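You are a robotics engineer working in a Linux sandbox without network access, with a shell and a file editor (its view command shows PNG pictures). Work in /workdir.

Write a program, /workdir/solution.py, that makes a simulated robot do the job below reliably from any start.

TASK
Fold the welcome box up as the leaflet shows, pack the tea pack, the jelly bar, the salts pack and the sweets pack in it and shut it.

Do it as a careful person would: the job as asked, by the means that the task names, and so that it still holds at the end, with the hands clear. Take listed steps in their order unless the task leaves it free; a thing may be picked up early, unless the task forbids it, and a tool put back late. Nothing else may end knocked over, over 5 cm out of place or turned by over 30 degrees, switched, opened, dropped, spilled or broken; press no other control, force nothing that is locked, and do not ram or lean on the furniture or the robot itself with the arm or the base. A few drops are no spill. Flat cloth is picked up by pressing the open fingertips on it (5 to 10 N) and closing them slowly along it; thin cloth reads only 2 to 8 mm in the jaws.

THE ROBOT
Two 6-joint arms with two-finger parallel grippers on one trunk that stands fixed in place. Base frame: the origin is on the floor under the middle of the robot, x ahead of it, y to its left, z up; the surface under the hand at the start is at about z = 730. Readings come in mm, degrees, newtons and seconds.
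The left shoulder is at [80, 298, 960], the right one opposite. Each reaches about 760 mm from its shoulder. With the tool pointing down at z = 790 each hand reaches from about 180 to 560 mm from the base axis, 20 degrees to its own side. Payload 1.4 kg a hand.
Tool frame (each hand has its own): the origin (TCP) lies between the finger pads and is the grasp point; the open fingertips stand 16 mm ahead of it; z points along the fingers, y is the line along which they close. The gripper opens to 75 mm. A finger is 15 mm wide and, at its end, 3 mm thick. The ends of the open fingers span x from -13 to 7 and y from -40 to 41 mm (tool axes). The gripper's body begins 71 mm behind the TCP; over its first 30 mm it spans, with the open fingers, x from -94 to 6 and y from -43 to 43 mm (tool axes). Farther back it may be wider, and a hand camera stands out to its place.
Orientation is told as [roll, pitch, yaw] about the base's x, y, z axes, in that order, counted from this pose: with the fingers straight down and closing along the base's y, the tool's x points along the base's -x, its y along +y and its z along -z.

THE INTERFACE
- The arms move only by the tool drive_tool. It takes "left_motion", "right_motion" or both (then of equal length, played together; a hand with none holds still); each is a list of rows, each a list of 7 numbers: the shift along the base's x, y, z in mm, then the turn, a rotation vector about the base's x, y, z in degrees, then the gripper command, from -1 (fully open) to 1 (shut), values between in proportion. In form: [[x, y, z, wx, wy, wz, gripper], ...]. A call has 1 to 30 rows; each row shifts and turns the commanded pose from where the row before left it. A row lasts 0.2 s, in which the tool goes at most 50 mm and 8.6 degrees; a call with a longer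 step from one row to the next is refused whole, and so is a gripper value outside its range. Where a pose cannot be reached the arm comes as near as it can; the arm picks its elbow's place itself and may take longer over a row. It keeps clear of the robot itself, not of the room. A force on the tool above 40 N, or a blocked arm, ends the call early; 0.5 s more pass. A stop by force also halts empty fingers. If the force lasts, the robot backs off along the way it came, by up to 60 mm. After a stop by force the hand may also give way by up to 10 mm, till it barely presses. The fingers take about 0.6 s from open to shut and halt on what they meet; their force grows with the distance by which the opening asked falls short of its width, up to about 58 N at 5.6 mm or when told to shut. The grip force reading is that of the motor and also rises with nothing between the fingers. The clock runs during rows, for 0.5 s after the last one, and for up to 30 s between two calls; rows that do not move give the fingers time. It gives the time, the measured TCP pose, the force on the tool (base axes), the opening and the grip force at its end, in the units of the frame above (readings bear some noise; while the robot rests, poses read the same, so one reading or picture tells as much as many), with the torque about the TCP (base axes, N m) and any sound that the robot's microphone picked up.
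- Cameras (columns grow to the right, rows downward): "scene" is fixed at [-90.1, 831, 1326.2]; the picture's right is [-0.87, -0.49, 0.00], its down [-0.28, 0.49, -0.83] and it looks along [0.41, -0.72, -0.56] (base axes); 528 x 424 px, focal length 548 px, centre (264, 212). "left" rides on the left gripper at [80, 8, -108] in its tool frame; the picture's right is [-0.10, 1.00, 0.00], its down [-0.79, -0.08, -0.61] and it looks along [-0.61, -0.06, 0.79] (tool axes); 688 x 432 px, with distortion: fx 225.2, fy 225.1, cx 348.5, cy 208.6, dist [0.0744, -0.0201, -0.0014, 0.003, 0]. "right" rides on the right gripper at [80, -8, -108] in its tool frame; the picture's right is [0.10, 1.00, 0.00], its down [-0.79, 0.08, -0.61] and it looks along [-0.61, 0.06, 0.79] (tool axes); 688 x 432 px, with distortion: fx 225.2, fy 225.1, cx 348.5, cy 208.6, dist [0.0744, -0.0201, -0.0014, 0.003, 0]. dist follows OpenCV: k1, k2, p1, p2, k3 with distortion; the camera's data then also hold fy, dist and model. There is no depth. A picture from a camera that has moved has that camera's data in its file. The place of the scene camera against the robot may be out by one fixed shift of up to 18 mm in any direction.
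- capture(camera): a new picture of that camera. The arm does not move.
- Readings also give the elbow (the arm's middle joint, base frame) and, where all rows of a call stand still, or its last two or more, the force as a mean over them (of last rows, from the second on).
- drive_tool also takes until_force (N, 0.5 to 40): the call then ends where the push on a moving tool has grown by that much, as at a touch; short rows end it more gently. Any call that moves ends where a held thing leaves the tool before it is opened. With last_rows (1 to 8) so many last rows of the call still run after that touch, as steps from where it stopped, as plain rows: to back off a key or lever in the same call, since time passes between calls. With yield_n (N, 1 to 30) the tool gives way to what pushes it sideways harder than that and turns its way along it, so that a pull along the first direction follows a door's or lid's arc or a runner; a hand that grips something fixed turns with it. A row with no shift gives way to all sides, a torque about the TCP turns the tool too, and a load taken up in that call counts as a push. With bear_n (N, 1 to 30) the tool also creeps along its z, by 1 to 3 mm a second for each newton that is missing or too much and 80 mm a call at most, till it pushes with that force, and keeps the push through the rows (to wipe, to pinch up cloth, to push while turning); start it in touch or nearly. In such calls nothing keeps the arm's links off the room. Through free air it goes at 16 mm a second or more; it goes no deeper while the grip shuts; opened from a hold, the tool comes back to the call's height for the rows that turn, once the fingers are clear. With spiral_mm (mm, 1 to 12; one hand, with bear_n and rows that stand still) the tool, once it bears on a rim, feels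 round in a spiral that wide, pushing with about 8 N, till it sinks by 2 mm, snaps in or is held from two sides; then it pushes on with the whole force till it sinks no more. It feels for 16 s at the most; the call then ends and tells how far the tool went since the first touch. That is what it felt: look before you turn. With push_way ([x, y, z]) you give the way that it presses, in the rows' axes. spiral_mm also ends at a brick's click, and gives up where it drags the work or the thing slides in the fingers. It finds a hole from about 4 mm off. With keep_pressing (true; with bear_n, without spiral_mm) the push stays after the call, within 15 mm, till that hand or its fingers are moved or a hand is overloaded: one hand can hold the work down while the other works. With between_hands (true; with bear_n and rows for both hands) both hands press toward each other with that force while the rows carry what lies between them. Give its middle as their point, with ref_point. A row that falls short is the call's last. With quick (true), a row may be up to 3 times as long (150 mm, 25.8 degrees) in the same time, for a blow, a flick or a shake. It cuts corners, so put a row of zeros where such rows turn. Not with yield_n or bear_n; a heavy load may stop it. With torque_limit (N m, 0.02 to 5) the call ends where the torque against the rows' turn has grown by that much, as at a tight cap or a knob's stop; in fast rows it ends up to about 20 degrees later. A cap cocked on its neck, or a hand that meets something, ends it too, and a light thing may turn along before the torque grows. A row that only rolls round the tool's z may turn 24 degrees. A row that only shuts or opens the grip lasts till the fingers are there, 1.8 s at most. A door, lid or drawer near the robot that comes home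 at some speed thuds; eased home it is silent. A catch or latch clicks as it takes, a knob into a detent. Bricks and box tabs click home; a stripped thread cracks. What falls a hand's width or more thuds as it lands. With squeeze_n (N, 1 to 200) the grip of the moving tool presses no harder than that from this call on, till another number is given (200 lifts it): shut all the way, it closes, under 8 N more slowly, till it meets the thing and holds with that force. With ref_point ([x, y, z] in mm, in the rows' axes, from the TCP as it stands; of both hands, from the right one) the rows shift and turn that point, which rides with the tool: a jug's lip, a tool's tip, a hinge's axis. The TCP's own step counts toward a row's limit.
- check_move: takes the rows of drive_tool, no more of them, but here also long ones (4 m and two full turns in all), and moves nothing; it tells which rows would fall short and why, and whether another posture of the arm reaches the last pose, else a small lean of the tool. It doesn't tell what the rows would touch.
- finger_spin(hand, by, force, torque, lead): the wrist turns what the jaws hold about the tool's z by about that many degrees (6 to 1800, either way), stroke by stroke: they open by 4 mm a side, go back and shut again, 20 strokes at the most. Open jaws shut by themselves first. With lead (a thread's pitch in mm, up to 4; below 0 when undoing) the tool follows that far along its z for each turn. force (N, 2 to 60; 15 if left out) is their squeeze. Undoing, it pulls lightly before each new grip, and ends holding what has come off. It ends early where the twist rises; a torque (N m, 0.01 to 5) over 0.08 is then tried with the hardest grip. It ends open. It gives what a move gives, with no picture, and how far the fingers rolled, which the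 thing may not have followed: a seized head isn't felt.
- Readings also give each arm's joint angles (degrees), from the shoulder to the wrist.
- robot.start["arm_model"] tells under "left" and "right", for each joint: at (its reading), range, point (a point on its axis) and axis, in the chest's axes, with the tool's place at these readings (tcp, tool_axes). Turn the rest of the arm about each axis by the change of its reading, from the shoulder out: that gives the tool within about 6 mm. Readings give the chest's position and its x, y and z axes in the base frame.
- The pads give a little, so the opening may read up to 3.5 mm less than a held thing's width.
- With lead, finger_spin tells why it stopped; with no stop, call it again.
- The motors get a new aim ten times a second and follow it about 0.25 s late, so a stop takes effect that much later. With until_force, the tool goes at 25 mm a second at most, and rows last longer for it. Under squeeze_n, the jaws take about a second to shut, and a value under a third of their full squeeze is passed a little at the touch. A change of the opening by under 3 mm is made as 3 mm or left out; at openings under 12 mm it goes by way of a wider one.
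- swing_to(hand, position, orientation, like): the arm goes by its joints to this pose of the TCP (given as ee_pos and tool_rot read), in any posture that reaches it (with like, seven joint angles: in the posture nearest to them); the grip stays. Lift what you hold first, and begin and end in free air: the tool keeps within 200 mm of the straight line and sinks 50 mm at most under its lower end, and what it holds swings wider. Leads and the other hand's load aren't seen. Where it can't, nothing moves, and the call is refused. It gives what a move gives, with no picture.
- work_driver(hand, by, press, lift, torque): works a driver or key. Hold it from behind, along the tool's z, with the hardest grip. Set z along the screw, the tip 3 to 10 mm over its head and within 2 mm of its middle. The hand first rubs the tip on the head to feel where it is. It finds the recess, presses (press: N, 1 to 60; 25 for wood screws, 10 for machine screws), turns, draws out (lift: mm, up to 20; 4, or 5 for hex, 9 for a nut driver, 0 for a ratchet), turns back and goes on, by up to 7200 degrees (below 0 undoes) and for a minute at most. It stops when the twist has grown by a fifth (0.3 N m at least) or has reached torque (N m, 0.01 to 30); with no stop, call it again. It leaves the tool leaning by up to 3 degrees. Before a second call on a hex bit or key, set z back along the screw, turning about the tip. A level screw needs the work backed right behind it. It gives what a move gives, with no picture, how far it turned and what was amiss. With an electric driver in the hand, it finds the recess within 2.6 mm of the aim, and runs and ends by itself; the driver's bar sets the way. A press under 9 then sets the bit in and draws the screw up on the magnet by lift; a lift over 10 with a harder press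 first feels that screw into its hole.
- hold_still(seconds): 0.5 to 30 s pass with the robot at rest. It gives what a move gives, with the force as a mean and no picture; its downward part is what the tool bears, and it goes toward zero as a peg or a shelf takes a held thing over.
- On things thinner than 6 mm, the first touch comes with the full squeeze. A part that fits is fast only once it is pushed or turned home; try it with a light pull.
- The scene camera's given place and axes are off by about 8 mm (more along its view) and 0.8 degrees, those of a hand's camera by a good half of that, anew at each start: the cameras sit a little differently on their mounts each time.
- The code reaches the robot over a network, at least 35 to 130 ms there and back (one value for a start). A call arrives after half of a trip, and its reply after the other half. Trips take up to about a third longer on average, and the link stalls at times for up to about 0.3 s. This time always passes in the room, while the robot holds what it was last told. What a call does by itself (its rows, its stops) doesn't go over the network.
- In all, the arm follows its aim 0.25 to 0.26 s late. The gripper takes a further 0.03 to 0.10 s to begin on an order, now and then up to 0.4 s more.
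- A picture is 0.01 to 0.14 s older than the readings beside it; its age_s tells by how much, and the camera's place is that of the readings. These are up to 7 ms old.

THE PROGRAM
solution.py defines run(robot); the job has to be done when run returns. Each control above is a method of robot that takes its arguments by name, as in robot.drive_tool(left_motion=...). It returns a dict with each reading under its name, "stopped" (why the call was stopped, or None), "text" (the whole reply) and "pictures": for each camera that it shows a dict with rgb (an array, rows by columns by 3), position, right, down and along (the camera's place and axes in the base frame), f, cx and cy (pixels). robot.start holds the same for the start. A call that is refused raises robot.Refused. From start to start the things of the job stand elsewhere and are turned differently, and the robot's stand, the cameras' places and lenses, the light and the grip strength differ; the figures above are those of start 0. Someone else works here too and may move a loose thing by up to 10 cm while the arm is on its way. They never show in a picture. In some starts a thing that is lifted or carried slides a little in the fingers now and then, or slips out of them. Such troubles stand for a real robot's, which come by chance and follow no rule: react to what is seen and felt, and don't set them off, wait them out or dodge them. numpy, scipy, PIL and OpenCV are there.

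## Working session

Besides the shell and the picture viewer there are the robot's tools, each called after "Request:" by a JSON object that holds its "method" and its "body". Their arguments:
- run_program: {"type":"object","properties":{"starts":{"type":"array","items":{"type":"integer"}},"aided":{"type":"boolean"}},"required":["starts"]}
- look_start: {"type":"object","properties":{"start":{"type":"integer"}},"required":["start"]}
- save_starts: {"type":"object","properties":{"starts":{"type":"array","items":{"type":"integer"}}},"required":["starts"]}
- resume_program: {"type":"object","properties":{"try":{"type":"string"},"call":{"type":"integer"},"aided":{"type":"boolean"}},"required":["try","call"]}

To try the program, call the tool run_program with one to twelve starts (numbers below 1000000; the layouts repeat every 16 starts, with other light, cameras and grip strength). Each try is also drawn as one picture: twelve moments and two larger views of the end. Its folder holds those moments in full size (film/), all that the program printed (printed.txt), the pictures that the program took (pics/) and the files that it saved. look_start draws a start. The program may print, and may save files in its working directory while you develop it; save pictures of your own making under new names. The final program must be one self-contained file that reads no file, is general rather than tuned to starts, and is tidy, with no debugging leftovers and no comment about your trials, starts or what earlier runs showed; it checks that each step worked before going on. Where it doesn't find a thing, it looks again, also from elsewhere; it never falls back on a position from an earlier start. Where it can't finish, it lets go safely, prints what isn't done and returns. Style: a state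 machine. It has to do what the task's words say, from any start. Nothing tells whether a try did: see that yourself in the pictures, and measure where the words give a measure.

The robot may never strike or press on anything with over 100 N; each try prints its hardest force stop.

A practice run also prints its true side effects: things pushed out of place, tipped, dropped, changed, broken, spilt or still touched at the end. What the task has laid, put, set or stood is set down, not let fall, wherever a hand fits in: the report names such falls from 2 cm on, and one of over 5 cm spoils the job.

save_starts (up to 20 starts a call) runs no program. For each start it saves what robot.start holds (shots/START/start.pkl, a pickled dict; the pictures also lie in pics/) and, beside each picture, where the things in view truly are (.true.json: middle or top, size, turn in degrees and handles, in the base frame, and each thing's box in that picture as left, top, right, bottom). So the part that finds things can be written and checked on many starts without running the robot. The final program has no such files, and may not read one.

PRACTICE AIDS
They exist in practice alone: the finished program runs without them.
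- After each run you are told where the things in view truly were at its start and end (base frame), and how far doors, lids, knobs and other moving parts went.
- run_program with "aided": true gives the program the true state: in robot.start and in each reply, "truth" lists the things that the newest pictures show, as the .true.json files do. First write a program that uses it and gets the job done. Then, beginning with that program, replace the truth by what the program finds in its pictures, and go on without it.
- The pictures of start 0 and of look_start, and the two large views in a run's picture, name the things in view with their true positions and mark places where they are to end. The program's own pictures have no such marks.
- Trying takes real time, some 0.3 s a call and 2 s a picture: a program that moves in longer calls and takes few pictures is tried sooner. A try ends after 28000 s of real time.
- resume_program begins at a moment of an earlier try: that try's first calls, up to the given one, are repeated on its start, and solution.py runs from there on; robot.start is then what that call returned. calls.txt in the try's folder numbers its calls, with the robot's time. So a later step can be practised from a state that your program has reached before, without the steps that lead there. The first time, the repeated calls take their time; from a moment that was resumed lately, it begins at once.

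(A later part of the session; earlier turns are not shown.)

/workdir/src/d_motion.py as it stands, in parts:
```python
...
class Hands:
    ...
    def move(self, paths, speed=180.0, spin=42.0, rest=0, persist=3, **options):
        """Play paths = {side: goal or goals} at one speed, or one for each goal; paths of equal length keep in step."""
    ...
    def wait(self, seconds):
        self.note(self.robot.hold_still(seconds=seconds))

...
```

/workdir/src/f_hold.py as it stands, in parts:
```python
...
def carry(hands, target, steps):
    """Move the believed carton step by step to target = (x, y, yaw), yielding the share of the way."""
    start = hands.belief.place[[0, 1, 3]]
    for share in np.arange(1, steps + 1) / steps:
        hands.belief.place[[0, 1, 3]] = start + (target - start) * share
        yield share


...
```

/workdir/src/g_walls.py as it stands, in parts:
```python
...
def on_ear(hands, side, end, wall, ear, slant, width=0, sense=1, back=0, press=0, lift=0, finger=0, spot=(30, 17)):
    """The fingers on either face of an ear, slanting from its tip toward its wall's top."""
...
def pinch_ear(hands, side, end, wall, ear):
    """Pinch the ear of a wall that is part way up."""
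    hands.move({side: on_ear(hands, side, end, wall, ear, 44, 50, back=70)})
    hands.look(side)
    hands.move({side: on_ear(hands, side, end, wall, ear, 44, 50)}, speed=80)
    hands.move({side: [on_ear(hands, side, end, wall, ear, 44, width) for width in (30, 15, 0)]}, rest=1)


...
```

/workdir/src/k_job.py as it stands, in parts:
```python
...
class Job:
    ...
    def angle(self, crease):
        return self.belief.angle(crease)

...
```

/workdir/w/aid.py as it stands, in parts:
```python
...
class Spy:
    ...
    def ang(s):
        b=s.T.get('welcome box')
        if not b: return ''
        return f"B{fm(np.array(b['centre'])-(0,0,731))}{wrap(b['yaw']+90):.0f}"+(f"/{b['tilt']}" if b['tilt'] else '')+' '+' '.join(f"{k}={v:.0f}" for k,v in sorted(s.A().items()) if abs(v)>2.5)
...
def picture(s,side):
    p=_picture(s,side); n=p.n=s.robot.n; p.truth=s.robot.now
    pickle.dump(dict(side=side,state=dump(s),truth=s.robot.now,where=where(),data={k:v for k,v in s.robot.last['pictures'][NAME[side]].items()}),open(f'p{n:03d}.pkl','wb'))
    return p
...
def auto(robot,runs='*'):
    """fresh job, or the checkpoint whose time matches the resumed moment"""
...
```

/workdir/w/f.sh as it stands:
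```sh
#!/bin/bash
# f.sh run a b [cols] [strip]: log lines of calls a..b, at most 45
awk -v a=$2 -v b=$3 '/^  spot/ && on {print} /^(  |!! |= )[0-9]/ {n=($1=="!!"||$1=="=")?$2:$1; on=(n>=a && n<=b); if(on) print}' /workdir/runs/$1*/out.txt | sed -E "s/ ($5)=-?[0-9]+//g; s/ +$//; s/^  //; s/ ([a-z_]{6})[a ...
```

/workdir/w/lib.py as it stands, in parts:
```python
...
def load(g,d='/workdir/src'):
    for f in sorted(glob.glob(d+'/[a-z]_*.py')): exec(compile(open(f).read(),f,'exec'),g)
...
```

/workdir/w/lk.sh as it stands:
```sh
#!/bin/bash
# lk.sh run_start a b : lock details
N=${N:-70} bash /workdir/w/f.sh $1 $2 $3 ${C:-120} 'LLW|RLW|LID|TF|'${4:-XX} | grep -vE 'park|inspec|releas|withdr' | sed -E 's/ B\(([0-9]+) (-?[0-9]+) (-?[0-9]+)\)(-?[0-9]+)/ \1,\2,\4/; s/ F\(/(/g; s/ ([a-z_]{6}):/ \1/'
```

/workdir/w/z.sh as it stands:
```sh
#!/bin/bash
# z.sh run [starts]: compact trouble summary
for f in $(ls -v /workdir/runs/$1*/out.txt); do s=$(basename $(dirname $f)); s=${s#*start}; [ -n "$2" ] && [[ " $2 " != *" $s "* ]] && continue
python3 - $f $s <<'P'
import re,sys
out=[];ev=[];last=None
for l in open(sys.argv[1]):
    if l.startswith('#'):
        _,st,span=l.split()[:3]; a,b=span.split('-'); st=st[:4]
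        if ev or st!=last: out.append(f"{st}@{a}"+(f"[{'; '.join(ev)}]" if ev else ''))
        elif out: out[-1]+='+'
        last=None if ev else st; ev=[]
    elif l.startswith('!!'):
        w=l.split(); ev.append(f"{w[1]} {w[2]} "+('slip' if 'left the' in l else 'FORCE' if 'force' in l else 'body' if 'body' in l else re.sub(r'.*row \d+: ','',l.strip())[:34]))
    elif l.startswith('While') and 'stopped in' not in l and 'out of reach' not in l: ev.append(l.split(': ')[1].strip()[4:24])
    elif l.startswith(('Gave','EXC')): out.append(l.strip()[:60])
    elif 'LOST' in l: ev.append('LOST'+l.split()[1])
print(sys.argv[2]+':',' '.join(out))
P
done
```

```bash
cd /workdir && bash w/z.sh 095 && python3 w/rl.py 095 && N=40 bash w/lk.sh 095_start33 256 285
```

```text
32: SURV@0 CLEA@6++ ALIG@39++ BACK@81 FRON@113[144 lift_by_ear:69 slip] FRON@161 EARS@177+ SIDE@223+ LOCK@269 LOCK@334[365 roll_side:174 slip] PACK@389+++++++ WING@467++ LID@505+
33: SURV@0 CLEA@6+ ALIG@28++ BACK@72 FRON@104+ EARS@164+ SIDE@210+ LOCK@256+ LOCK@362[410 roll_side:174 slip] LOCK@445++ Gave up: locking the side walls didn't work. Not done: locki
34: SURV@0 CLEA@6+ ALIG@28++ BACK@72 FRON@104+ EARS@164+ SIDE@226 SIDE@249[finger doesn't catch] SIDE@285 LOCK@308+ PACK@422++++++++ WING@496++ LID@534+++ LID@615[623 shove:109 body] LID@631+
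35: SURV@0 CLEA@6 CLEA@17[pack isn't in the fi] SURV@27 CLEA@33[41 set_aside:102 slip; pack isn't in the fi] SURV@46 CLEA@52+ ALIG@74++ BACK@118 FRON@158[190 lift_by_ear:70 slip] FRON@206 EARS@222+ SIDE@268+ LOCK@314+ PACK@424[432 stow:118 slip; pack isn't in the fi] PACK@444+++ PACK@485[493 stow:118 slip; pack isn't in the fi] PACK@505[519 pick:64 FORCE] PACK@528+++ WING@562++ LID@600+
36: SURV@0 CLEA@6+ ALIG@28+ BACK@56[63 hold_down:35 !! 63 hold_down:35 stopped in row ] BACK@72[97 hold_down:35 !! 97 hold_down:35 stopped in row ] BACK@106[130 hold_down:35 !! 130 hold_down:35 stopped in row] BACK@139 FRON@189[254 pry_up:34 body] FRON@262[327 pry_up:34 body; 333 withdraw:133 body] FRON@339+ EARS@433+ SIDE@479+ LOCK@525+++++ Gave up: locking the side walls didn't work. Not done: locki
39: SURV@0 CLEA@6 ALIG@17++ ALIG@70[84 slide:93 FORCE] SURV@88 ALIG@94++ BACK@138 FRON@170[202 lift_by_ear:69 slip] FRON@219 EARS@235+ SIDE@281+ LOCK@327+ PACK@436+++++++ WING@504++ LID@542+
41: SURV@0 CLEA@6+ ALIG@28++++ BACK@104 FRON@136+ EARS@196+ SIDE@259+ LOCK@305+ PACK@418+++++++ WING@486++ LID@524 LID@542[559 lead_tuck_in:120 the arm would meet the other arm; ] LID@567+
42: SURV@0 CLEA@6++ ALIG@39+ BACK@65 FRON@97[132 lift_by_ear:71 FORCE] FRON@141+ EARS@202+ SIDE@248+ LOCK@294++ PACK@425+++++++ WING@493++ LID@531+
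43: SURV@0 CLEA@6[12 pick:62 body] SURV@16 CLEA@22++ ALIG@51+ BACK@77 FRON@117+ EARS@177+ SIDE@239+ LOCK@285+ PACK@395+++++++ WING@464++ LID@502+
46: SURV@0 CLEA@6+++ ALIG@50++ BACK@94 FRON@126[157 lift_by_ear:69 slip] FRON@174 EARS@190+ SIDE@252+ LOCK@298+ PACK@409+++++++ WING@487+++ LID@537 LID@556[573 lead_tuck_in:120 the arm would meet the other arm; ] LID@581[588 lead_tuck_in:120 the arm would meet the other arm; ] LID@596[603 lead_tuck_in:120 the arm would meet the other arm; ] LID@611[618 lead_tuck_in:120 the arm would meet the other arm; ] LID@626[631 shove:106 body] Gave up: shutting the lid didn't work. Not done: shutting th
47: SURV@0[LOST2; LOST5; LOST8] CLEA@12+ ALIG@34++ BACK@79[finger doesn't catch] BACK@114[169 bend_over:97 joint 4 at its end (1 is at the sh; 175 withdraw:133 joint 4 at its end (1 is at the sh] FRON@181[212 lift_by_ear:69 slip] FRON@229 EARS@245+ SIDE@291+ LOCK@344+++++ Gave up: locking the side walls didn't work. Not done: locki
77: SURV@0 CLEA@6+ ALIG@28 BACK@38 FRON@70+ EARS@130+ SIDE@192+ LOCK@238+++++ Gave up: locking the side walls didn't work. Not done: locki
095 32 290 R stand_b l(21 55 17)(-6 0 17) d -1 2 -2 T 21 30 40 53 67 69 80 > 69 111 FW 86 clk
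095 32 341 L clamp_s r(2 91 20)(-2 0 12) d 0 0 0 T 22 32 43 52 63 68 72 > 74 106 FW 89 clk
095 33 278 R stand_b l(26 55 18)(-6 1 19) d 1 0 0 T - - - - - - - > - - FW 82 ---
095 33 325 R stand_b l(28 56 18)(-4 0 17) d 8 18 -1 T 4 4 4 4 4 4 4 > 4 15 FW 79 ---
095 33 389 R stand_b l(28 56 17)(-5 0 19) d 0 0 0 T 13 17 23 33 39 52 56 > 54 125 FW 75 ---
095 33 455 R stand_b l(28 57 19)(-3 -1 14) d 0 1 0 T 30 34 68 48 54 57 52 > 48 107 FW 80 ---
095 33 502 R stand_b l(27 52 19)(-5 -1 16) d 1 0 0 T 32 32 33 20 31 32 28 > 11 95 FW 87 ---
095 33 548 R stand_b l(28 55 20)(-2 0 17) d 0 1 0 T 24 36 69 54 60 64 59 > 55 100 FW 81 ---
095 34 329 R stand_b l(20 53 18)(-4 -2 16) d 0 0 0 T 21 36 50 67 75 78 95 > 74 107 FW 87 clk
095 34 378 L clamp_s r(-2 93 23)(0 0 12) d 0 0 0 T 20 29 44 51 63 70 70 > 74 107 FW 88 clk
095 35 335 R stand_b l(21 51 16)(-3 -1 15) d 0 1 0 T 30 47 70 76 77 85 87 > 75 105 FW 86 clk
095 35 382 L clamp_s r(0 91 22)(-2 0 10) d 0 0 0 T 29 37 47 63 80 79 94 > 74 106 FW 88 clk
095 36 546 R stand_b l(19 56 15)(1 -2 17) d 4 7 1 T - 7 7 7 7 7 7 > 7 24 FW 82 ---
095 36 592 R stand_b l(24 58 17)(-5 0 18) d 0 0 0 T 12 16 21 25 24 23 22 > 51 128 FW 82 ---
095 36 650 R stand_b l(23 56 18)(-3 0 16) d 0 0 0 T 31 33 34 22 38 40 38 > 38 110 FW 82 ---
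095 36 713 R stand_b l(25 56 19)(-2 -1 15) d 0 0 0 T 30 32 34 37 > 37 78 FW 82 ---
095 36 754 R stand_b l(25 55 18)(-2 -1 13) d 0 0 0 T 30 32 34 33 > 33 84 FW 82 ---
095 36 798 R stand_b l(25 55 19)(-4 -1 16) d 1 0 0 T 30 32 34 32 > 32 86 FW - ---
095 39 347 R stand_b l(20 53 17)(-5 0 17) d 0 0 0 T 25 37 53 70 78 82 82 > 74 107 FW 86 clk
095 39 396 L clamp_s r(-2 92 18)(-4 -1 17) d 0 0 0 T 32 45 58 71 74 94 95 > 73 107 FW 86 clk
095 41 327 R stand_b l(22 57 19)(-9 1 20) d 0 0 -1 T 17 26 42 53 66 72 84 > 59 120 FW 86 clk
095 41 377 L clamp_s r(-1 95 21)(-1 0 13) d 0 0 0 T 28 36 49 68 80 79 95 > 77 103 FW 87 clk
095 42 313 R stand_b l(21 57 16)(-6 0 17) d 1 0 0 T 28 43 61 65 68 80 81 > 74 106 FW 83 ---
095 42 383 L clamp_s r(-1 89 20)(-3 1 16) d 0 -1 0 T 23 30 45 60 78 83 95 > 71 109 FW 87 clk
095 43 306 R stand_b l(24 54 21)(-5 0 18) d 0 1 -1 T 15 27 40 50 62 66 81 > 67 113 FW 87 clk
095 43 354 L clamp_s r(1 95 22)(-2 0 14) d 0 0 0 T 20 35 45 57 71 71 95 > 76 104 FW 89 clk
095 46 319 R stand_b l(26 55 17)(-5 -1 18) d 0 1 0 T 22 31 42 53 65 74 82 > 66 114 FW 86 clk
095 46 370 L clamp_s r(1 91 23)(-3 0 9) d 0 -1 0 T 35 51 77 85 93 94 94 > 75 105 FW 87 clk
095 47 365 R stand_b l(22 52 16)(-4 0 16) d 0 0 0 T - - - - - - - > - - FW 82 ---
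095 47 412 R stand_b l(28 54 18)(-2 -1 15) d 0 0 0 T - - - - - - - > - - FW 82 ---
095 47 457 R stand_b l(29 55 18)(-1 -1 14) d 0 0 0 T - - - - - - - > - - FW 79 ---
095 47 518 R stand_b l(28 54 18)(-2 -1 14) d 0 1 0 T - - - - - - - > - - FW 79 ---
095 47 565 R stand_b l(29 53 18)(-3 -1 16) d 1 0 0 T - - - - - - - > - - FW 79 ---
095 47 614 R stand_b l(28 53 17)(-1 -1 14) d 1 0 0 T - - - - - - - > - - FW 78 ---
095 77 258 R stand_b l(21 51 16)(-5 -1 17) d 0 2 -1 T 24 37 57 70 74 77 78 > 60 120 FW 82 ---
095 77 315 R stand_b l(22 55 15)(-3 -1 13) d 0 0 0 T 40 40 40 > 40 72 FW 80 ---
095 77 339 R stand_b l(24 54 16)(-5 0 17) d 0 0 0 T 39 39 31 26 41 40 39 > - 108 FW 90 ---
095 77 384 R stand_b l(25 54 16)(-4 -1 16) d 1 0 0 T 22 22 19 > 19 89 FW 74 ---
095 77 438 R stand_b l(21 52 15)(-6 -1 17) d 0 0 0 T 22 26 25 31 > 31 85 FW 81 ---
095 77 495 R stand_b l(25 53 15)(-3 0 15) d -3 8 -5 T 22 34 39 28 45 47 56 > 24 156 FW 74 ---
257 stand_41 r(-13 58 107)(-1 0 0) w73.0 372,5,-5 BW=58 FW=68 RBE=78 RFE=77 ROW=38
258 stand_42 look r d (3 -2 0) err (3 -11 -2)
259 stand_44 r(-15 59 71)(0 0 1) w73.0 372,5,-5 BW=58 FW=68 LFE=83 RBE=78 RFE=77 ROW=38
260 stand_45 r(-14 57 70)(0 0 -1) w73.0 372,5,-5 BW=58 FW=68 LFE=83 RBE=78 RFE=77 ROW=38
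261 stand_45 r(-12 55 73)(0 0 0) w73.0 372,5,-5 BW=58 FW=68 LFE=83 RBE=78 RFE=77 ROW=38
262 stand_46 r(-15 58 19)(0 1 0) w73.0 372,5,-5 BW=58 FW=68 LFE=83 RBE=78 RFE=77 ROW=38
263 stand_49 r(-14 58 -1)(-1 -1 6) w72.8 373,5,-5 BW=58 FW=68 LFE=83 RBE=78 RFE=77 ROW=38
264 stand_50 r(-13 60 -2)(-3 0 14) w72.8 373,5,-5 BW=58 FW=68 LFE=83 RBE=78 RFE=77 ROW=38
265 stand_53 look r d (2 2 3) err (2 -12 -2)
266 stand_57 r(-15 58 -1)(-4 1 16) w43.9 372,5,-5 BW=58 FW=91 LFE=88 RBE=78 RFE=87 ROW=25
267 stand_57 r(-17 57 0)(-5 0 17) w42.4 372,5,-5 BW=59 FW=92 LFE=89 RBE=78 RFE=88 ROW=28
268 stand_73 l(17 90 93)(-2 2 0) w36.1 372,5,-5 FW=92 LBE=79 LFE=89 LOW=38 RBE=78 RFE=88 ROW=28
269 stand_74 look l d (2 1 2) err (1 -12 -2) LFE~84/89 RFE~79/88 ROW~40/28
270 stand_76 l(44 93 33)(0 0 1) w36.1 372,5,-5 FW=92 LBE=79 LFE=89 LOW=38 RFE=88 ROW=28
271 stand_77 l(43 90 31)(0 -1 0) w1.1 372,5,-5 FW=92 LBE=90 LFE=89 LOW=38 RFE=88 ROW=28
272 stand_80 l(27 90 21)(-1 0 4) w1.1 372,5,-5 FW=92 LBE=90 LFE=89 LOW=38 RBE=79 RFE=88 ROW=25
273 stand_81 l(26 55 18)(-6 1 19) w1.2 372,5,-5 FW=92 LBE=90 LFE=89 LOW=38 RBE=79 RFE=88 ROW=22
277 true_u91 look r d (0 0 2) err (1 -11 -2)
278 roll_s158 r(-2 197 40)(0 -1 0) 373,6,-5 BW=89 FW=82 LBE=91 LFE=83 LOW=38 ROW=21
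279 roll_s159 r(-2 171 37)(1 0 0) 373,6,-5 BW=89 LBE=91 LFE=83 LOW=38 RFE=77 ROW=21
280 roll_s160 r(-4 93 78)(1 -2 -1) w30.3 373,6,-5 LBE=91 LFE=83 LOW=38 RBE=80 RFE=77 ROW=21
281 measur150 look r d (2 -1 1) err (1 -10 -2) RFE~90/77 RBE~90/81 ROW~87/21 RWT~4/-0
282 roll_s165 r(-8 80 80)(-1 0 1) w30.3 373,6,-5 LBE=91 LFE=83 LOW=38 RBE=81 RFE=77 ROW=21
283 measur150 look r d (0 -1 -1) err (1 -9 -2) RFE~90/77 RBE~90/81 ROW~90/21 RWT~12/-0 RIW~11/1
284 roll_s165 r(-11 78 74)(-1 0 0) w30.3 374,6,-5 LBE=91 LFE=83 LOW=38 RBE=81 RFE=77 ROW=21
285 measur150 look r d (1 -1 0) err (0 -8 -2) RFE~90/77 RBE~90/81 ROW~91/21 RWT~17/-0 RIW~11/1
```

```bash
cd /workdir && N=50 C=135 bash w/lk.sh 095_start77 238 280
```

```text
239 stand_41 r(-13 58 109)(-2 0 0) w73.8 370,-6,-4 BW=59 FW=66 RBE=79 RFE=81 ROW=40
240 stand_42 look r d (1 -2 0) err (0 5 1)
241 stand_44 r(-13 56 73)(0 -1 1) w73.8 370,-6,-4 BW=59 FW=66 LFE=83 RBE=79 RFE=81 ROW=40
242 stand_46 r(-13 55 20)(0 0 1) w73.8 370,-6,-4 BW=59 FW=66 LFE=83 RBE=79 RFE=81 ROW=40
243 stand_49 r(-11 55 2)(-2 -2 8) w73.6 370,-6,-4 BW=59 FW=66 LFE=83 RBE=79 RFE=81 ROW=40
244 stand_50 r(-10 56 1)(-2 -1 16) w73.4 370,-6,-4 BW=59 FW=66 LFE=83 RBE=79 RFE=81 ROW=40
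245 stand_53 look r d (1 1 1) err (0 5 1)
246 stand_57 r(-11 55 1)(-5 0 16) w45.8 370,-5,-4 BW=60 FW=92 LFE=89 RBE=79 RFE=89 ROW=37
247 stand_57 r(-13 56 1)(-6 0 17) w45.4 370,-5,-4 BW=60 FW=92 LFE=89 RBE=79 RFE=89 ROW=37
248 stand_73 l(12 94 91)(-2 1 0) w35.6 370,-5,-4 FW=92 LBE=79 LFE=89 LOW=36 RBE=79 RFE=89 ROW=37
249 stand_74 look l d (0 0 0) err (-2 4 2) LFE~83/89 RFE~82/89 ROW~42/37
250 stand_76 l(41 95 33)(0 0 0) w35.6 370,-5,-4 FW=92 LBE=79 LFE=89 LOW=36 RBE=79 RFE=89 ROW=37
251 stand_77 l(40 91 31)(-2 1 1) w1.1 372,-5,-4 FW=92 LBE=89 LFE=89 LOW=36 RBE=79 RFE=89 ROW=37
252 stand_80 l(25 90 20)(0 -1 3) w1.1 372,-5,-4 FW=92 LBE=88 LFE=89 LOW=36 RBE=84 RFE=89 ROW=36
253 stand_81 l(21 51 16)(-5 -1 17) w1.1 372,-5,-4 FW=92 LBE=88 LFE=89 LOW=36 RBE=84 RFE=89 ROW=36
257 true_u91 look r d (-1 0 1) err (-4 4 2)
258 roll_s158 r(-1 190 41)(-1 0 0) 373,-4,-4 BW=89 LBE=88 LFE=83 LOW=36 ROW=36
259 roll_s159 r(-1 167 36)(0 -1 1) 374,-4,-4 LBE=88 LFE=83 LOW=36 RFE=81 ROW=36
260 roll_s160 r(-1 91 76)(0 -1 0) w30.0 374,-4,-4 LBE=88 LFE=83 LOW=36 RBE=90 RFE=90 ROW=90
261 measur150 look r d (1 -1 1) err (-3 7 1)
262 roll_s165 r(-2 83 76)(-1 -3 2) w29.9 373,-3,-5 LBE=89 LFE=83 LOW=36 RBE=90 RFE=91 RIW=12 ROW=90 RWT=24
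263 measur150 look r d (0 -1 0) err (-3 8 1) RWT~16/24
264 roll_s165 r(-1 82 73)(0 -2 0) w29.9 373,-2,-5 LBE=89 LFE=83 LOW=36 RBE=90 RFE=92 RIW=12 ROW=90 RWT=37
265 measur150 look r d (1 0 0) err (-3 8 1)
266 roll_s165 r(-1 78 67)(0 -1 2) w29.9 373,-2,-5 LBE=89 LFE=83 LOW=36 RBE=90 RFE=94 RIW=12 ROW=90 RWT=57
267 measur150 look r d (0 0 0) err (-3 8 1)
268 roll_s174 r(-1 77 60)(-1 -2 4) w30.0 373,-2,-5 LBE=89 LFE=83 LOW=36 RBE=90 RFE=95 RIW=25 ROW=90 RWT=70
269 roll_s174 r(0 82 61)(0 1 2) w27.1 373,-2,-5 LBE=89 LFE=83 LOW=36 RBE=89 RFE=89 RIW=20 ROW=86 RWT=74
270 roll_s174 r(0 88 59)(-1 1 4) w27.2 373,-2,-5 LBE=89 LFE=83 LOW=36 RBE=89 RFE=88 RIW=19 ROW=82 RWT=77
271 roll_s174 r(0 91 59)(-1 1 5) w24.6 373,-2,-5 LBE=89 LFE=83 LOW=36 RBE=89 RFE=87 RIW=19 ROW=79 RWT=78
272 roll_s174 r(-1 82 62)(0 0 1) w27.7 373,-2,-5 LBE=89 LFE=83 LOW=36 RBE=89 RFE=88 RIW=16 ROW=84 RWT=75
273 roll_s174 r(-3 66 62)(0 0 2) w33.7 373,-2,-5 LBE=89 LFE=83 LOW=36 RBE=90 RFE=96 RIW=16 ROW=90 RWT=72
274 roll_s174 r(-3 68 48)(0 0 2) w33.7 373,-2,-5 LBE=89 LFE=83 LOW=36 RBE=90 RFE=95 RIW=53 ROW=90 RWT=67
275 roll_s174 r(-3 73 36)(-1 0 2) w30.8 373,-2,-5 LBE=89 LFE=83 LOW=36 RBE=90 RFE=91 RIW=80 ROW=90 RWT=66
276 roll_s174 r(-2 78 32)(-1 1 2) w24.1 373,-2,-5 LBE=89 LFE=83 LOW=36 RBE=90 RFE=89 RIW=92 ROW=89 RWT=64
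277 roll_s174 r(-1 79 31)(-1 -1 3) w17.2 373,-2,-5 LBE=89 LFE=83 LOW=36 RBE=90 RFE=89 RIW=98 ROW=89 RWT=63
278 roll_s174 r(0 85 31)(-1 -1 3) w11.8 373,-2,-5 LBE=89 LFE=83 LOW=36 RBE=90 RFE=90 RIW=111 ROW=90 RWT=58
279 pinch_182 r(-1 91 30)(-2 -1 2) w5.9 373,-2,-5 LBE=89 LFE=83 LOW=36 RBE=90 RFE=90 RIW=120 ROW=90 RWT=60
280 stroke197 r(0 91 30)(0 0 1) w5.9 374,-2,-5 LBE=89 LFE=82 LOW=36 RBE=90 RFE=90 RIW=120 ROW=90 RWT=60
```

```bash
cd /workdir && E=1 N=22 C=135 bash w/lk.sh 095_start39 347 370 'LOW|LBE|LFE' ; E=1 N=22 C=135 bash w/lk.sh 095_start77 262 275 'LOW|LBE|LFE';  E=1 N=22 C=135 bash w/lk.sh 095_start41 329 352 'LOW|LBE|LFE'
```

```text
347 roll_s158 r(0 190 40) e(0 0 -2)(0 0 1) 371,-7,-8 BW=89 ROW=39
348 roll_s159 r(0 166 36) e(0 1 -1)(1 0 1) 371,-7,-8 RBE=85 ROW=39
349 roll_s160 r(0 90 77) e(-2 4 -1)(0 -1 -1) w30.1 371,-7,-8 RBE=90 RFE=89 ROW=89
350 measur150 look r d (2 -2 1) err (2 8 1)
351 roll_s165 r(0 83 76) e(-2 1 -2)(-1 -3 2) w29.8 371,-7,-8 RBE=90 RFE=91 RIW=12 ROW=90 RWT=25
352 measur150 look r d (1 -1 0) err (1 9 1) RWT~16/25
353 roll_s165 r(1 80 72) e(-1 0 -4)(-1 -1 1) w29.8 371,-7,-8 RBE=90 RFE=91 RIW=12 ROW=90 RWT=37
354 measur150 look r d (1 0 0) err (1 9 1)
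355 roll_s165 r(1 77 68) e(-1 -2 -4)(1 -2 1) w30.1 371,-7,-8 RBE=90 RFE=93 RIW=12 ROW=90 RWT=53
356 measur150 look r d (1 0 0) err (1 9 1)
357 roll_s174 r(1 75 60) e(-2 -4 -5)(1 0 3) w30.1 371,-7,-8 RBE=90 RFE=95 RIW=19 ROW=90 RWT=70
358 roll_s174 r(2 83 61) e(0 -1 -4)(2 0 1) w27.2 371,-7,-8 RBE=89 RFE=88 RIW=15 ROW=84 RWT=78
359 roll_s174 r(1 90 59) e(-1 2 -1)(1 0 4) w27.2 371,-7,-8 RBE=89 RFE=87 RIW=14 ROW=79 RWT=82
360 roll_s174 r(1 91 58) e(0 7 3)(0 1 5) w24.6 371,-7,-8 RBE=89 RFE=87 RIW=14 ROW=77 RWT=82
361 roll_s174 r(0 81 62) e(-1 2 -3)(0 -1 0) w27.8 371,-7,-8 RBE=89 RFE=88 RIW=12 ROW=84 RWT=78
362 roll_s174 r(-2 65 61) e(-4 1 -4)(0 -1 1) w33.6 371,-7,-8 RBE=90 RFE=95 RIW=12 ROW=90 RWT=75
363 roll_s174 r(-2 66 48) e(-5 -3 -6)(1 0 2) w33.6 371,-7,-8 RBE=90 RFE=94 RIW=42 ROW=90 RWT=75
364 roll_s174 r(-3 72 35) e(-6 -7 -7)(-2 0 2) w31.0 371,-7,-8 RBE=90 RFE=91 RIW=69 ROW=90 RWT=76
365 roll_s174 r(-3 80 29) e(-6 -9 -7)(0 1 1) w24.0 371,-7,-8 RBE=89 RFE=89 RIW=84 ROW=89 RWT=76
366 roll_s174 r(-2 83 28) e(-5 -5 -4)(0 1 0) w17.3 371,-7,-8 RBE=90 RFE=89 RIW=90 ROW=89 RWT=76
367 roll_s174 r(-2 85 27) e(-4 -2 -3)(-1 1 1) w11.5 371,-7,-8 RBE=90 RFE=90 RIW=96 ROW=89 RWT=76
368 pinch_182 r(-1 90 27) e(-1 0 1)(0 0 3) w6.1 372,-5,-9 RBE=90 RFE=90 RIW=107 ROW=90 RWT=74

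262 roll_s165 r(-2 83 76) e(-4 2 -2)(-1 -3 2) w29.9 373,-3,-5 RBE=90 RFE=91 RIW=12 ROW=90 RWT=24
263 measur150 look r d (0 -1 0) err (-3 8 1) RWT~16/24
264 roll_s165 r(-1 82 73) e(-3 -1 -3)(0 -2 0) w29.9 373,-2,-5 RBE=90 RFE=92 RIW=12 ROW=90 RWT=37
265 measur150 look r d (1 0 0) err (-3 8 1)
266 roll_s165 r(-1 78 67) e(-3 -3 -5)(0 -1 2) w29.9 373,-2,-5 RBE=90 RFE=94 RIW=12 ROW=90 RWT=57
267 measur150 look r d (0 0 0) err (-3 8 1)
268 roll_s174 r(-1 77 60) e(-3 -5 -5)(-1 -2 4) w30.0 373,-2,-5 RBE=90 RFE=95 RIW=25 ROW=90 RWT=70
269 roll_s174 r(0 82 61) e(-2 1 -4)(0 1 2) w27.1 373,-2,-5 RBE=89 RFE=89 RIW=20 ROW=86 RWT=74
270 roll_s174 r(0 88 59) e(-2 4 0)(-1 1 4) w27.2 373,-2,-5 RBE=89 RFE=88 RIW=19 ROW=82 RWT=77
271 roll_s174 r(0 91 59) e(-2 8 4)(-1 1 5) w24.6 373,-2,-5 RBE=89 RFE=87 RIW=19 ROW=79 RWT=78
272 roll_s174 r(-1 82 62) e(-3 1 -3)(0 0 1) w27.7 373,-2,-5 RBE=89 RFE=88 RIW=16 ROW=84 RWT=75
273 roll_s174 r(-3 66 62) e(-5 -1 -4)(0 0 2) w33.7 373,-2,-5 RBE=90 RFE=96 RIW=16 ROW=90 RWT=72
274 roll_s174 r(-3 68 48) e(-5 -5 -5)(0 0 2) w33.7 373,-2,-5 RBE=90 RFE=95 RIW=53 ROW=90 RWT=67
275 roll_s174 r(-3 73 36) e(-5 -8 -7)(-1 0 2) w30.8 373,-2,-5 RBE=90 RFE=91 RIW=80 ROW=90 RWT=66

329 roll_s160 r(-1 95 78) e(-3 -1 0)(-1 -1 1) w30.1 367,3,-3 RBE=89 RFE=89 ROW=89
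330 measur150 look r d (1 -2 0) err (5 -9 -2)
331 roll_s165 r(0 86 77) e(-2 -1 -1)(0 -3 1) w30.1 367,3,-3 RBE=90 RFE=91 RIW=12 ROW=90 RWT=17
332 measur150 look r d (0 -1 0) err (3 -8 -2)
333 roll_s165 r(1 84 75) e(-1 -3 -1)(-1 -2 2) w30.1 367,3,-3 RBE=90 RFE=92 RIW=12 ROW=90 RWT=26
334 measur150 look r d (0 0 0) err (3 -7 -2)
335 roll_s165 r(1 80 71) e(-1 -3 -3)(-1 -2 2) w30.1 367,3,-3 RBE=90 RFE=93 RIW=12 ROW=90 RWT=42
336 measur150 look r d (0 0 1) err (3 -7 -2)
337 roll_s165 r(2 78 68) e(0 -4 -1)(0 -1 3) w30.1 367,3,-3 RBE=90 RFE=94 RIW=12 ROW=90 RWT=53
338 measur150 look r d (0 0 0) err (3 -7 -2) RFE~90/94
339 roll_s174 r(1 76 63) e(-1 -5 -2)(0 -1 3) w30.1 367,4,-3 RBE=90 RFE=97 RIW=15 ROW=90 RWT=66
340 roll_s174 r(2 84 63) e(0 -2 -1)(1 0 2) w27.5 367,4,-3 RBE=89 RFE=88 RIW=11 ROW=84 RWT=72
341 roll_s174 r(3 96 60) e(1 -4 1)(0 1 4) w27.5 367,4,-3 RBE=88 RFE=85 RIW=11 ROW=73 RWT=84
342 roll_s174 r(3 100 59) e(1 -1 4)(0 -1 5) w24.6 367,4,-3 RBE=88 RFE=84 RIW=10 ROW=70 RWT=87
343 roll_s174 r(1 87 63) e(-1 -3 -2)(0 0 0) w27.8 367,4,-3 RBE=89 RFE=87 RIW=8 ROW=79 RWT=81
344 roll_s174 r(0 70 64) e(-3 -5 -2)(0 -1 0) w33.6 367,4,-3 RBE=90 RFE=98 RIW=9 ROW=90 RWT=72
345 roll_s174 r(0 68 52) e(-2 -6 -1)(-1 0 4) w33.6 367,4,-3 RBE=90 RFE=96 RIW=53 ROW=90 RWT=60
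346 roll_s174 r(0 73 40) e(-3 -8 -3)(0 0 2) w30.7 367,4,-3 RBE=90 RFE=90 RIW=82 ROW=89 RWT=60
347 roll_s174 r(-1 77 37) e(-3 -6 0)(0 1 3) w24.6 367,4,-3 RBE=89 RFE=89 RIW=92 ROW=89 RWT=59
348 roll_s174 r(0 80 35) e(-2 -2 3)(-1 0 3) w17.6 367,4,-3 RBE=89 RFE=89 RIW=97 ROW=89 RWT=58
349 roll_s174 r(1 84 36) e(-1 0 5)(-1 0 4) w12.2 368,4,-3 RBE=90 RFE=90 RIW=109 ROW=90 RWT=57
350 pinch_182 r(1 91 35) e(1 -1 9)(-2 0 6) w5.8 368,4,-3 RBE=90 RFE=90 RIW=120 ROW=90 RWT=59
```

```bash
cd /workdir && for s in 77 39 41; do grep -nE 'bend_over|^# (FRONT|EARS|SIDE|BACK)' runs/095_start$s/out.txt | sed -E 's/ (LID|TF|LLW|RLW)=-?[0-9]+//g' | cut -d: -f2- | cut -c1-140 | tail -16; echo; done; python3 - <<'E'
import pickle,glob
m=pickle.load(open(glob.glob('/workdir/runs/095_start77/mark_238.pkl')[0],'rb'))
for k,v in m['T'].items():
    if 'front' in k: print(k,v)
E
```

```text
  65 bend_over:96 r(61 109 31) e(1 -2 1) F(-2 0 0) w1.1 B(381 -3 8)27/4 BW=80 RBE=9 
  66 bend_over:97 r(71 149 68) e(1 2 -3) F(-1 0 0) w30.1 B(382 -3 0)27 BW=75 RBE=10 
# BACK_WALL 38-70 t=109 B(382 -3 0)27
# FRONT_WALL 70-114 t=170 B(408 0 0)-3 RFE=18
  119 bend_over:90 r(-63 106 32) e(2 1 2) F(1 0 0) w1.0 B(399 3 0)-7 FW=67 RBE=10 RFE=9 
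  120 bend_over:90 r(-56 107 33) e(4 0 2) F(1 0 2) w1.0 B(389 -1 0)-11 FW=82 RBE=10 
  121 bend_over:90 r(-47 105 33) e(6 2 3) F(-1 0 0) w1.0 B(378 -2 0)-15 BW=70 FW=97 RBE=10 
  122 bend_over:92 r(-24 104 32) e(6 3 16) F(-2 -2 10) w1.3 B(380 1 8)-15/7 BW=69 FW=141 RBE=10 
  124 bend_over:95 r(-50 106 33) e(2 1 3) F(1 0 -1) w1.0 B(373 -3 0)-15 BW=68 FW=99 RBE=10 
  125 bend_over:96 r(-63 104 33) e(-2 4 3) F(-1 0 1) w1.0 B(373 -9 3)-9/2 BW=69 FW=82 RBE=10 RFE=9 
  126 bend_over:97 r(-72 152 70) e(-2 -1 -1) F(1 1 0) w30.0 B(374 -9 0)-9 FW=82 RBE=10 RFE=9 
# FRONT_WALL 114-130 t=202 B(374 -9 0)-9 RFE=9
# EARS 130-169 t=261 B(368 -6 0)-4 RBE=79 RFE=81
# EARS 169-192 t=308 B(369 -4 0)-4 LBE=79 LFE=83 RBE=79 RFE=81
# SIDE_WALLS 192-215 t=345 B(370 -5 0)-4 LBE=79 LFE=83 LOW=39 RBE=79 RFE=81
# SIDE_WALLS 215-238 t=382 B(370 -6 0)-4 LBE=79 LFE=83 LOW=39 RBE=79 RFE=81 ROW=40

  165 bend_over:96 r(60 105 32) e(-1 2 2) F(-2 0 0) w1.0 B(370 0 9)28/4 BW=82 RBE=9 
  166 bend_over:97 r(69 146 64) e(-1 5 -7) F(2 0 -1) w30.1 B(369 5 0)29 RBE=10 
# BACK_WALL 138-170 t=196 B(369 5 0)29 RBE=10
# FRONT_WALL 170-219 t=268 B(394 8 0)0 RFE=17
  224 bend_over:90 r(-63 106 31) e(2 1 1) F(0 1 1) w1.0 B(390 6 0)-6 FW=67 RBE=10 RFE=9 
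  225 bend_over:90 r(-57 104 32) e(3 3 2) F(0 0 0) w1.0 B(382 1 0)-11 BW=72 FW=82 RBE=10 
  226 bend_over:90 r(-48 104 33) e(4 3 2) F(0 1 0) w1.0 B(372 -2 1)-14/1 BW=72 FW=96 RBE=10 
  227 bend_over:92 r(-24 101 32) e(8 5 16) F(-2 -2 11) w1.3 B(374 -1 8)-15/8 BW=67 FW=141 RBE=10 
  229 bend_over:95 r(-51 105 32) e(1 2 1) F(1 0 0) w1.0 B(367 -3 0)-14 BW=67 FW=100 RBE=10 
  230 bend_over:96 r(-64 104 31) e(-3 3 1) F(0 0 0) w1.0 B(367 -10 2)-7/1 BW=67 FW=82 RBE=10 RFE=8 
  231 bend_over:97 r(-70 151 69) e(0 0 -2) F(1 0 1) w30.1 B(367 -10 0)-7 FW=82 RBE=10 RFE=8 
# FRONT_WALL 219-235 t=299 B(367 -10 0)-7 RFE=8
# EARS 235-258 t=346 B(367 -10 0)-7 RBE=81 RFE=82
# EARS 258-281 t=393 B(368 -8 0)-7 LBE=80 LFE=83 RBE=81 RFE=82
# SIDE_WALLS 281-304 t=430 B(368 -8 0)-7 LBE=80 LFE=83 LOW=42 RBE=81 RFE=82
# SIDE_WALLS 304-327 t=467 B(369 -8 0)-7 LBE=80 LFE=83 LOW=41 RBE=81 RFE=82 ROW=42

  131 bend_over:96 r(62 108 30) e(1 0 0) F(-2 -1 0) w1.0 B(375 2 7)32/3 BW=80 RBE=11 
  132 bend_over:97 r(72 148 66) e(2 3 -6) F(0 -1 -1) w30.1 B(375 4 0)33 BW=76 RBE=12 
# BACK_WALL 104-136 t=166 B(375 4 0)33
# FRONT_WALL 136-180 t=228 B(393 16 0)5 RFE=18
  185 bend_over:90 r(-61 107 31) e(4 0 1) F(0 0 0) w1.0 B(390 17 0)-1 FW=67 RBE=12 RFE=9 
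  186 bend_over:90 r(-56 106 32) e(4 1 1) F(0 0 0) w1.0 B(381 14 0)-6 FW=82 RBE=12 
  187 bend_over:90 r(-46 105 32) e(6 1 2) F(0 0 2) w1.0 B(371 14 0)-11 BW=70 FW=97 RBE=12 
  188 bend_over:92 r(-23 103 30) e(8 2 14) F(-2 -2 10) w1.3 B(373 17 8)-12/8 BW=70 FW=141 RBE=12 
  190 bend_over:95 r(-50 105 32) e(3 2 2) F(1 -1 1) w1.0 B(366 14 0)-11 BW=70 FW=99 RBE=12 
  191 bend_over:96 r(-61 104 32) e(0 3 2) F(0 0 0) w1.0 B(367 7 3)-5/2 FW=81 RBE=12 RFE=9 
  192 bend_over:97 r(-70 150 69) e(-1 0 -2) F(-1 -1 -1) w30.1 B(367 7 0)-5 FW=81 RBE=12 RFE=8 
# FRONT_WALL 180-196 t=260 B(367 7 0)-5 RFE=8
# EARS 196-219 t=306 B(368 6 0)-5 RBE=79 RFE=78
# EARS 219-259 t=364 B(363 7 0)0 LBE=82 LFE=84 RBE=79 RFE=78
# SIDE_WALLS 259-282 t=402 B(365 2 0)-2 LBE=82 LFE=84 LOW=39 RBE=79 RFE=78
# SIDE_WALLS 282-305 t=439 B(365 2 0)-2 LBE=82 LFE=84 LOW=39 RBE=79 RFE=78 ROW=39

welcome box left front ear {'name': 'welcome box left front ear', 'centre': [332.0, 91.0, 765.0], 'handles': [[351.0, 92.0, 770.0]], 'moves': 'turns', 'axis': [0.4, -0.03, -0.91], 'pivot': [309.0, 90.0, 758.0], 'now': 82.9, 'shut_open': [90.0, 0.0]}
welcome box right front ear {'name': 'welcome box right front ear', 'centre': [319.0, -97.0, 765.0], 'handles': [[338.0, -101.0, 770.0]], 'moves': 'turns', 'axis': [-0.4, 0.03, 0.91], 'pivot': [297.0, -92.0, 758.0], 'now': 81.1, 'shut_open': [90.0, 0.0]}
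welcome box front wall {'name': 'welcome box front wall', 'centre': [303.0, -1.0, 757.0], 'moves': 'turns', 'axis': [0.07, 1.0, 0.0], 'pivot': [314.0, -2.0, 731.0], 'now': 66.1, 'shut_open': [90.0, 0.0]}
```

```bash
cd /workdir && cat > solution.py <<'EOT'
import sys; sys.path.insert(0,'/workdir/w')
from aid import *
@main
def run(robot):
    job=auto(robot,'095_start77'); hands=job.hands; side=RIGHT; end=FRONT
    wall, ear = job.angle("front") + 8, job.angle(("front ear", side))
    pinch_ear(hands, side, FRONT, wall, ear)
    def pose(wall, ear=-3, **more):
        return on_ear(hands, side, end, wall, ear, 44, **more)
    for share in carry(hands, vec(365,0,-12), 3):
        hands.move({side: pose(wall + (100 - wall) * share, np.interp(share, (0, 0.7), (ear, -4)), press=1.5 * share)}, speed=80, spin=30)
    def over(w):
        hands.move({side: [pose(angle, press=np.interp(angle, (90, 150), (1, 3))) for angle in (113, 126, 139, 152)]}, speed=80, spin=30)
        for x in w: hands.wait(x)
        hands.move({side: [pose(angle) for angle in (135, 117, 100)]}, spin=35)
    def probe():
        hands.move({side: pose(100, width=40)},rest=5)
        hands.picture(side); print('PROBE',robot.ang())
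        hands.wait(10); hands.picture(side); print('PROBE',robot.ang())
        hands.move({side: pose(100, width=0)},rest=3)
    over([1]); probe()
    over([29,29]); probe()
    over([1]);over([1]);over([1]); probe()
EOT
```

```text
(no output)
```

Request:
{"method": "resume_program", "body": {"try": "095_start77", "call": 114, "aided": true}}

```text
start 77: the program ran to its end; ended at 319 s after 38 calls; force stops 0; side effects: welcome box right front ear is still touched; picture: runs/096_start77/film.png
truly, at the start (base frame, mm): welcome box middle [361.0, -5.0, 731.0], turned -91.0 degrees; tea pack middle [442.0, 287.0, 738.0], turned -10.0 degrees; welcome box inside top [365.0, -6.0, 732.0], turned -91.0 degrees; jelly bar middle [342.0, 247.0, 738.0], turned -78.0 degrees; salts pack middle [350.0, -344.0, 738.0], turned 119.0 degrees; sweets pack middle [513.0, -325.0, 738.0], turned 50.0 degrees; welcome box left front ear middle [280.0, 111.0, 731.0], turned to -0.0 degrees (shut 90.0, open 0.0); welcome box left outer wall middle [363.0, 116.0, 731.0], turned to -0.0 degrees (shut 90.0, open 0.0); welcome box left wall top middle [363.0, 147.0, 731.0], turned to 0.0 degrees (shut 90.0, open 0.0); welcome box left inner wall middle [364.0, 178.0, 731.0], turned to 0.0 degrees (shut 90.0, open 0.0); welcome box right front ear middle [276.0, -120.0, 731.0], turned to -0.0 degrees (shut 90.0, open 0.0); welcome box front wall middle [277.0, -4.0, 731.0], turned to 0.0 degrees (shut 90.0, open 0.0); welcome box right outer wall middle [359.0, -127.0, 731.0], turned to -0.0 degrees (shut 90.0, open 0.0); welcome box left back ear middle [446.0, 109.0, 731.0], turned to 0.0 degrees (shut 90.0, open 0.0); welcome box right wall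 top middle [358.0, -158.0, 731.0], turned to 0.0 degrees (shut 90.0, open 0.0); welcome box right inner wall middle [358.0, -189.0, 731.0], turned to 0.0 degrees (shut 90.0, open 0.0)
truly, at the end (base frame, mm): welcome box middle [374.0, -4.0, 732.0], turned -106.0 degrees; tea pack middle [386.0, 350.0, 738.0], turned -1.0 degrees; welcome box inside top [378.0, -6.0, 733.0], turned -106.0 degrees; jelly bar middle [492.0, 406.0, 738.0], turned 0.0 degrees; salts pack middle [350.0, -344.0, 738.0], turned 119.0 degrees; sweets pack middle [513.0, -325.0, 738.0], turned 50.0 degrees; welcome box right front ear middle [292.0, -101.0, 759.0], turned to -0.4 degrees (shut 90.0, open 0.0); welcome box right outer wall middle [340.0, -122.0, 732.0], turned to 0.2 degrees (shut 90.0, open 0.0); welcome box right wall top middle [332.0, -151.0, 732.0], turned to 0.1 degrees (shut 90.0, open 0.0); welcome box right inner wall middle [323.0, -180.0, 732.0], turned to -0.1 degrees (shut 90.0, open 0.0); welcome box right back ear middle [402.0, -132.0, 757.0], turned to 10.0 degrees (shut 90.0, open 0.0); welcome box front wall middle [324.0, 10.0, 760.0], turned to 98.4 degrees (shut 90.0, open 0.0); welcome box left inner wall middle [424.0, 172.0, 732.0], turned to 0.3 degrees (shut 90.0, open 0.0); welcome box right lid wing middle [447.0, -135.0, 833.0], turned to -14.3 degrees (shut 90.0, open 0.0); welcome box left front ear middle [355.0, 121.0, 759.0], turned to -1.2 degrees (shut 90.0, open 0.0); welcome box back wall middle [438.0, -23.0, 757.0], turned to 67.5 degrees (shut 90.0, open 0.0)
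truly, parts that move: welcome box left front ear turns from 90 (shut) to 0 (open) degrees: -0 at the start, -3.4 to 1.4 on the way, -1.2 at the end; welcome box left outer wall turns from 90 (shut) to 0 (open) degrees: -0 at the start, -0 to 0.6 on the way, 0.6 at the end; welcome box left wall top turns from 90 (shut) to 0 (open) degrees: 0 at the start, -0.2 to 1.3 on the way, 0.2 at the end; welcome box left inner wall turns from 90 (shut) to 0 (open) degrees: 0 at the start, 0 to 0.4 on the way, 0.3 at the end; welcome box right front ear turns from 90 (shut) to 0 (open) degrees: -0 at the start, -7.1 to 39.2 on the way, -0.4 at the end; welcome box front wall turns from 90 (shut) to 0 (open) degrees: 0 at the start, 0 to 144 on the way, 98.4 at the end; welcome box right outer wall turns from 90 (shut) to 0 (open) degrees: -0 at the start, -3.1 to 5.7 on the way, 0.2 at the end; welcome box left back ear turns from 90 (shut) to 0 (open) degrees: 0 at the start, -0.9 to 0 on the way, -0.9 at the end
```

```bash
cd /workdir && sed -E 's/ (LID|TF|LLW|RLW)=-?[0-9]+//g' runs/096*/out.txt | cut -c1-130 | tail -32
```

```text
resume (np.float64(0.0), '/workdir/runs/095_start77/mark_114.pkl')
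  115 pinch_ear:78 r(-85 155 79) e(-1 -1 2) F(0 0 0) w51.1 B(408 0 0)-3 FW=43 RBE=10 RFE=18 
  116 pinch_ear:79 look r d (0 0 1) err (-2 7 1) 
  117 pinch_ear:80 r(-71 107 31) e(-2 0 2) F(0 0 1) w51.1 B(408 0 0)-3 BW=70 FW=43 RBE=10 RFE=18 
  118 pinch_ear:81 r(-70 107 31) e(0 -1 3) F(0 0 0) w1.0 B(411 2 0)-4 BW=69 FW=52 RBE=10 RFE=19 
  119 run:11 r(-62 107 32) e(2 1 2) F(-1 1 -1) w1.0 B(400 2 0)-7 FW=67 RBE=10 RFE=9 
  120 run:11 r(-56 107 33) e(3 0 2) F(0 0 0) w1.0 B(388 0 0)-10 FW=82 RBE=10 RFE=-3 
  121 run:11 r(-44 104 34) e(8 2 3) F(0 1 0) w1.0 B(378 0 0)-13 FW=96 RBE=10 RFE=-4 
  122 over:13 r(-24 103 31) e(7 3 16) F(-2 -4 11) w1.3 B(381 1 7)-16/7 BW=68 FW=141 RBE=10 
  124 over:15 r(-51 104 34) e(1 3 4) F(1 -1 0) w1.0 B(374 -2 1)-16 BW=68 FW=99 RBE=10 
  125 probe:17 r(-53 107 32) e(-1 1 2) F(-1 0 0) w40.0 B(376 -3 0)-15 FW=78 RBE=10 RFE=6 
PROBE B(376 -3 0)-15 FW=78 RBE=10 RFE=6
PROBE B(376 -3 0)-15 FW=78 RBE=10 RFE=6
  129 probe:20 r(-51 106 33) e(1 1 2) F(-1 0 0) w1.0 B(376 -4 1)-17/1 BW=68 FW=98 RBE=10 
  130 over:13 r(-25 104 31) e(6 3 15) F(-2 -1 10) w1.3 B(380 3 8)-15/7 BW=68 FW=141 RBE=10 
  133 over:15 r(-51 106 32) e(1 1 2) F(0 1 1) w1.0 B(375 -3 2)-17/1 FW=99 RBE=10 
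  134 probe:17 r(-53 109 30) e(-2 -1 -1) F(0 0 -1) w40.0 B(376 -3 0)-17 BW=67 FW=86 RBE=10 
PROBE B(376 -3 0)-17 BW=67 FW=86 RBE=10
PROBE B(376 -3 0)-17 BW=67 FW=86 RBE=10
  138 probe:20 r(-52 108 30) e(0 0 0) F(1 0 -1) w1.1 B(375 -3 1)-16/1 BW=66 FW=99 RBE=10 
  139 over:13 r(-28 106 32) e(3 1 16) F(-3 -2 10) w1.3 B(380 2 9)-15/8 BW=67 FW=141 RBE=10 
  141 over:15 r(-51 108 30) e(0 -1 0) F(0 1 1) w1.1 B(375 -3 0)-16 BW=67 FW=99 RBE=10 
  142 over:13 r(-27 105 31) e(4 1 15) F(-4 -2 11) w1.3 B(380 3 9)-15/8 BW=67 FW=141 RBE=10 
  144 over:15 r(-51 110 30) e(0 -2 0) F(0 0 0) w1.1 B(374 -3 1)-15/1 FW=99 RBE=10 
  145 over:13 r(-26 104 30) e(5 3 14) F(-3 -1 10) w1.3 B(381 5 9)-15/7 BW=68 FW=141 RBE=10 
  147 over:15 r(-52 109 30) e(-1 -2 0) F(1 0 1) w1.1 B(374 -4 0)-16 BW=68 FW=99 RBE=10 
  148 probe:17 r(-53 110 30) e(-2 -2 -1) F(0 0 -1) w40.1 B(374 -4 0)-16 BW=68 FW=86 RBE=10 
PROBE B(374 -4 0)-16 BW=68 FW=86 RBE=10
PROBE B(374 -4 0)-16 BW=68 FW=86 RBE=10
  152 probe:20 r(-52 109 30) e(0 -2 0) F(0 -1 1) w1.1 B(374 -4 1)-16/1 BW=68 FW=98 RBE=10 
```

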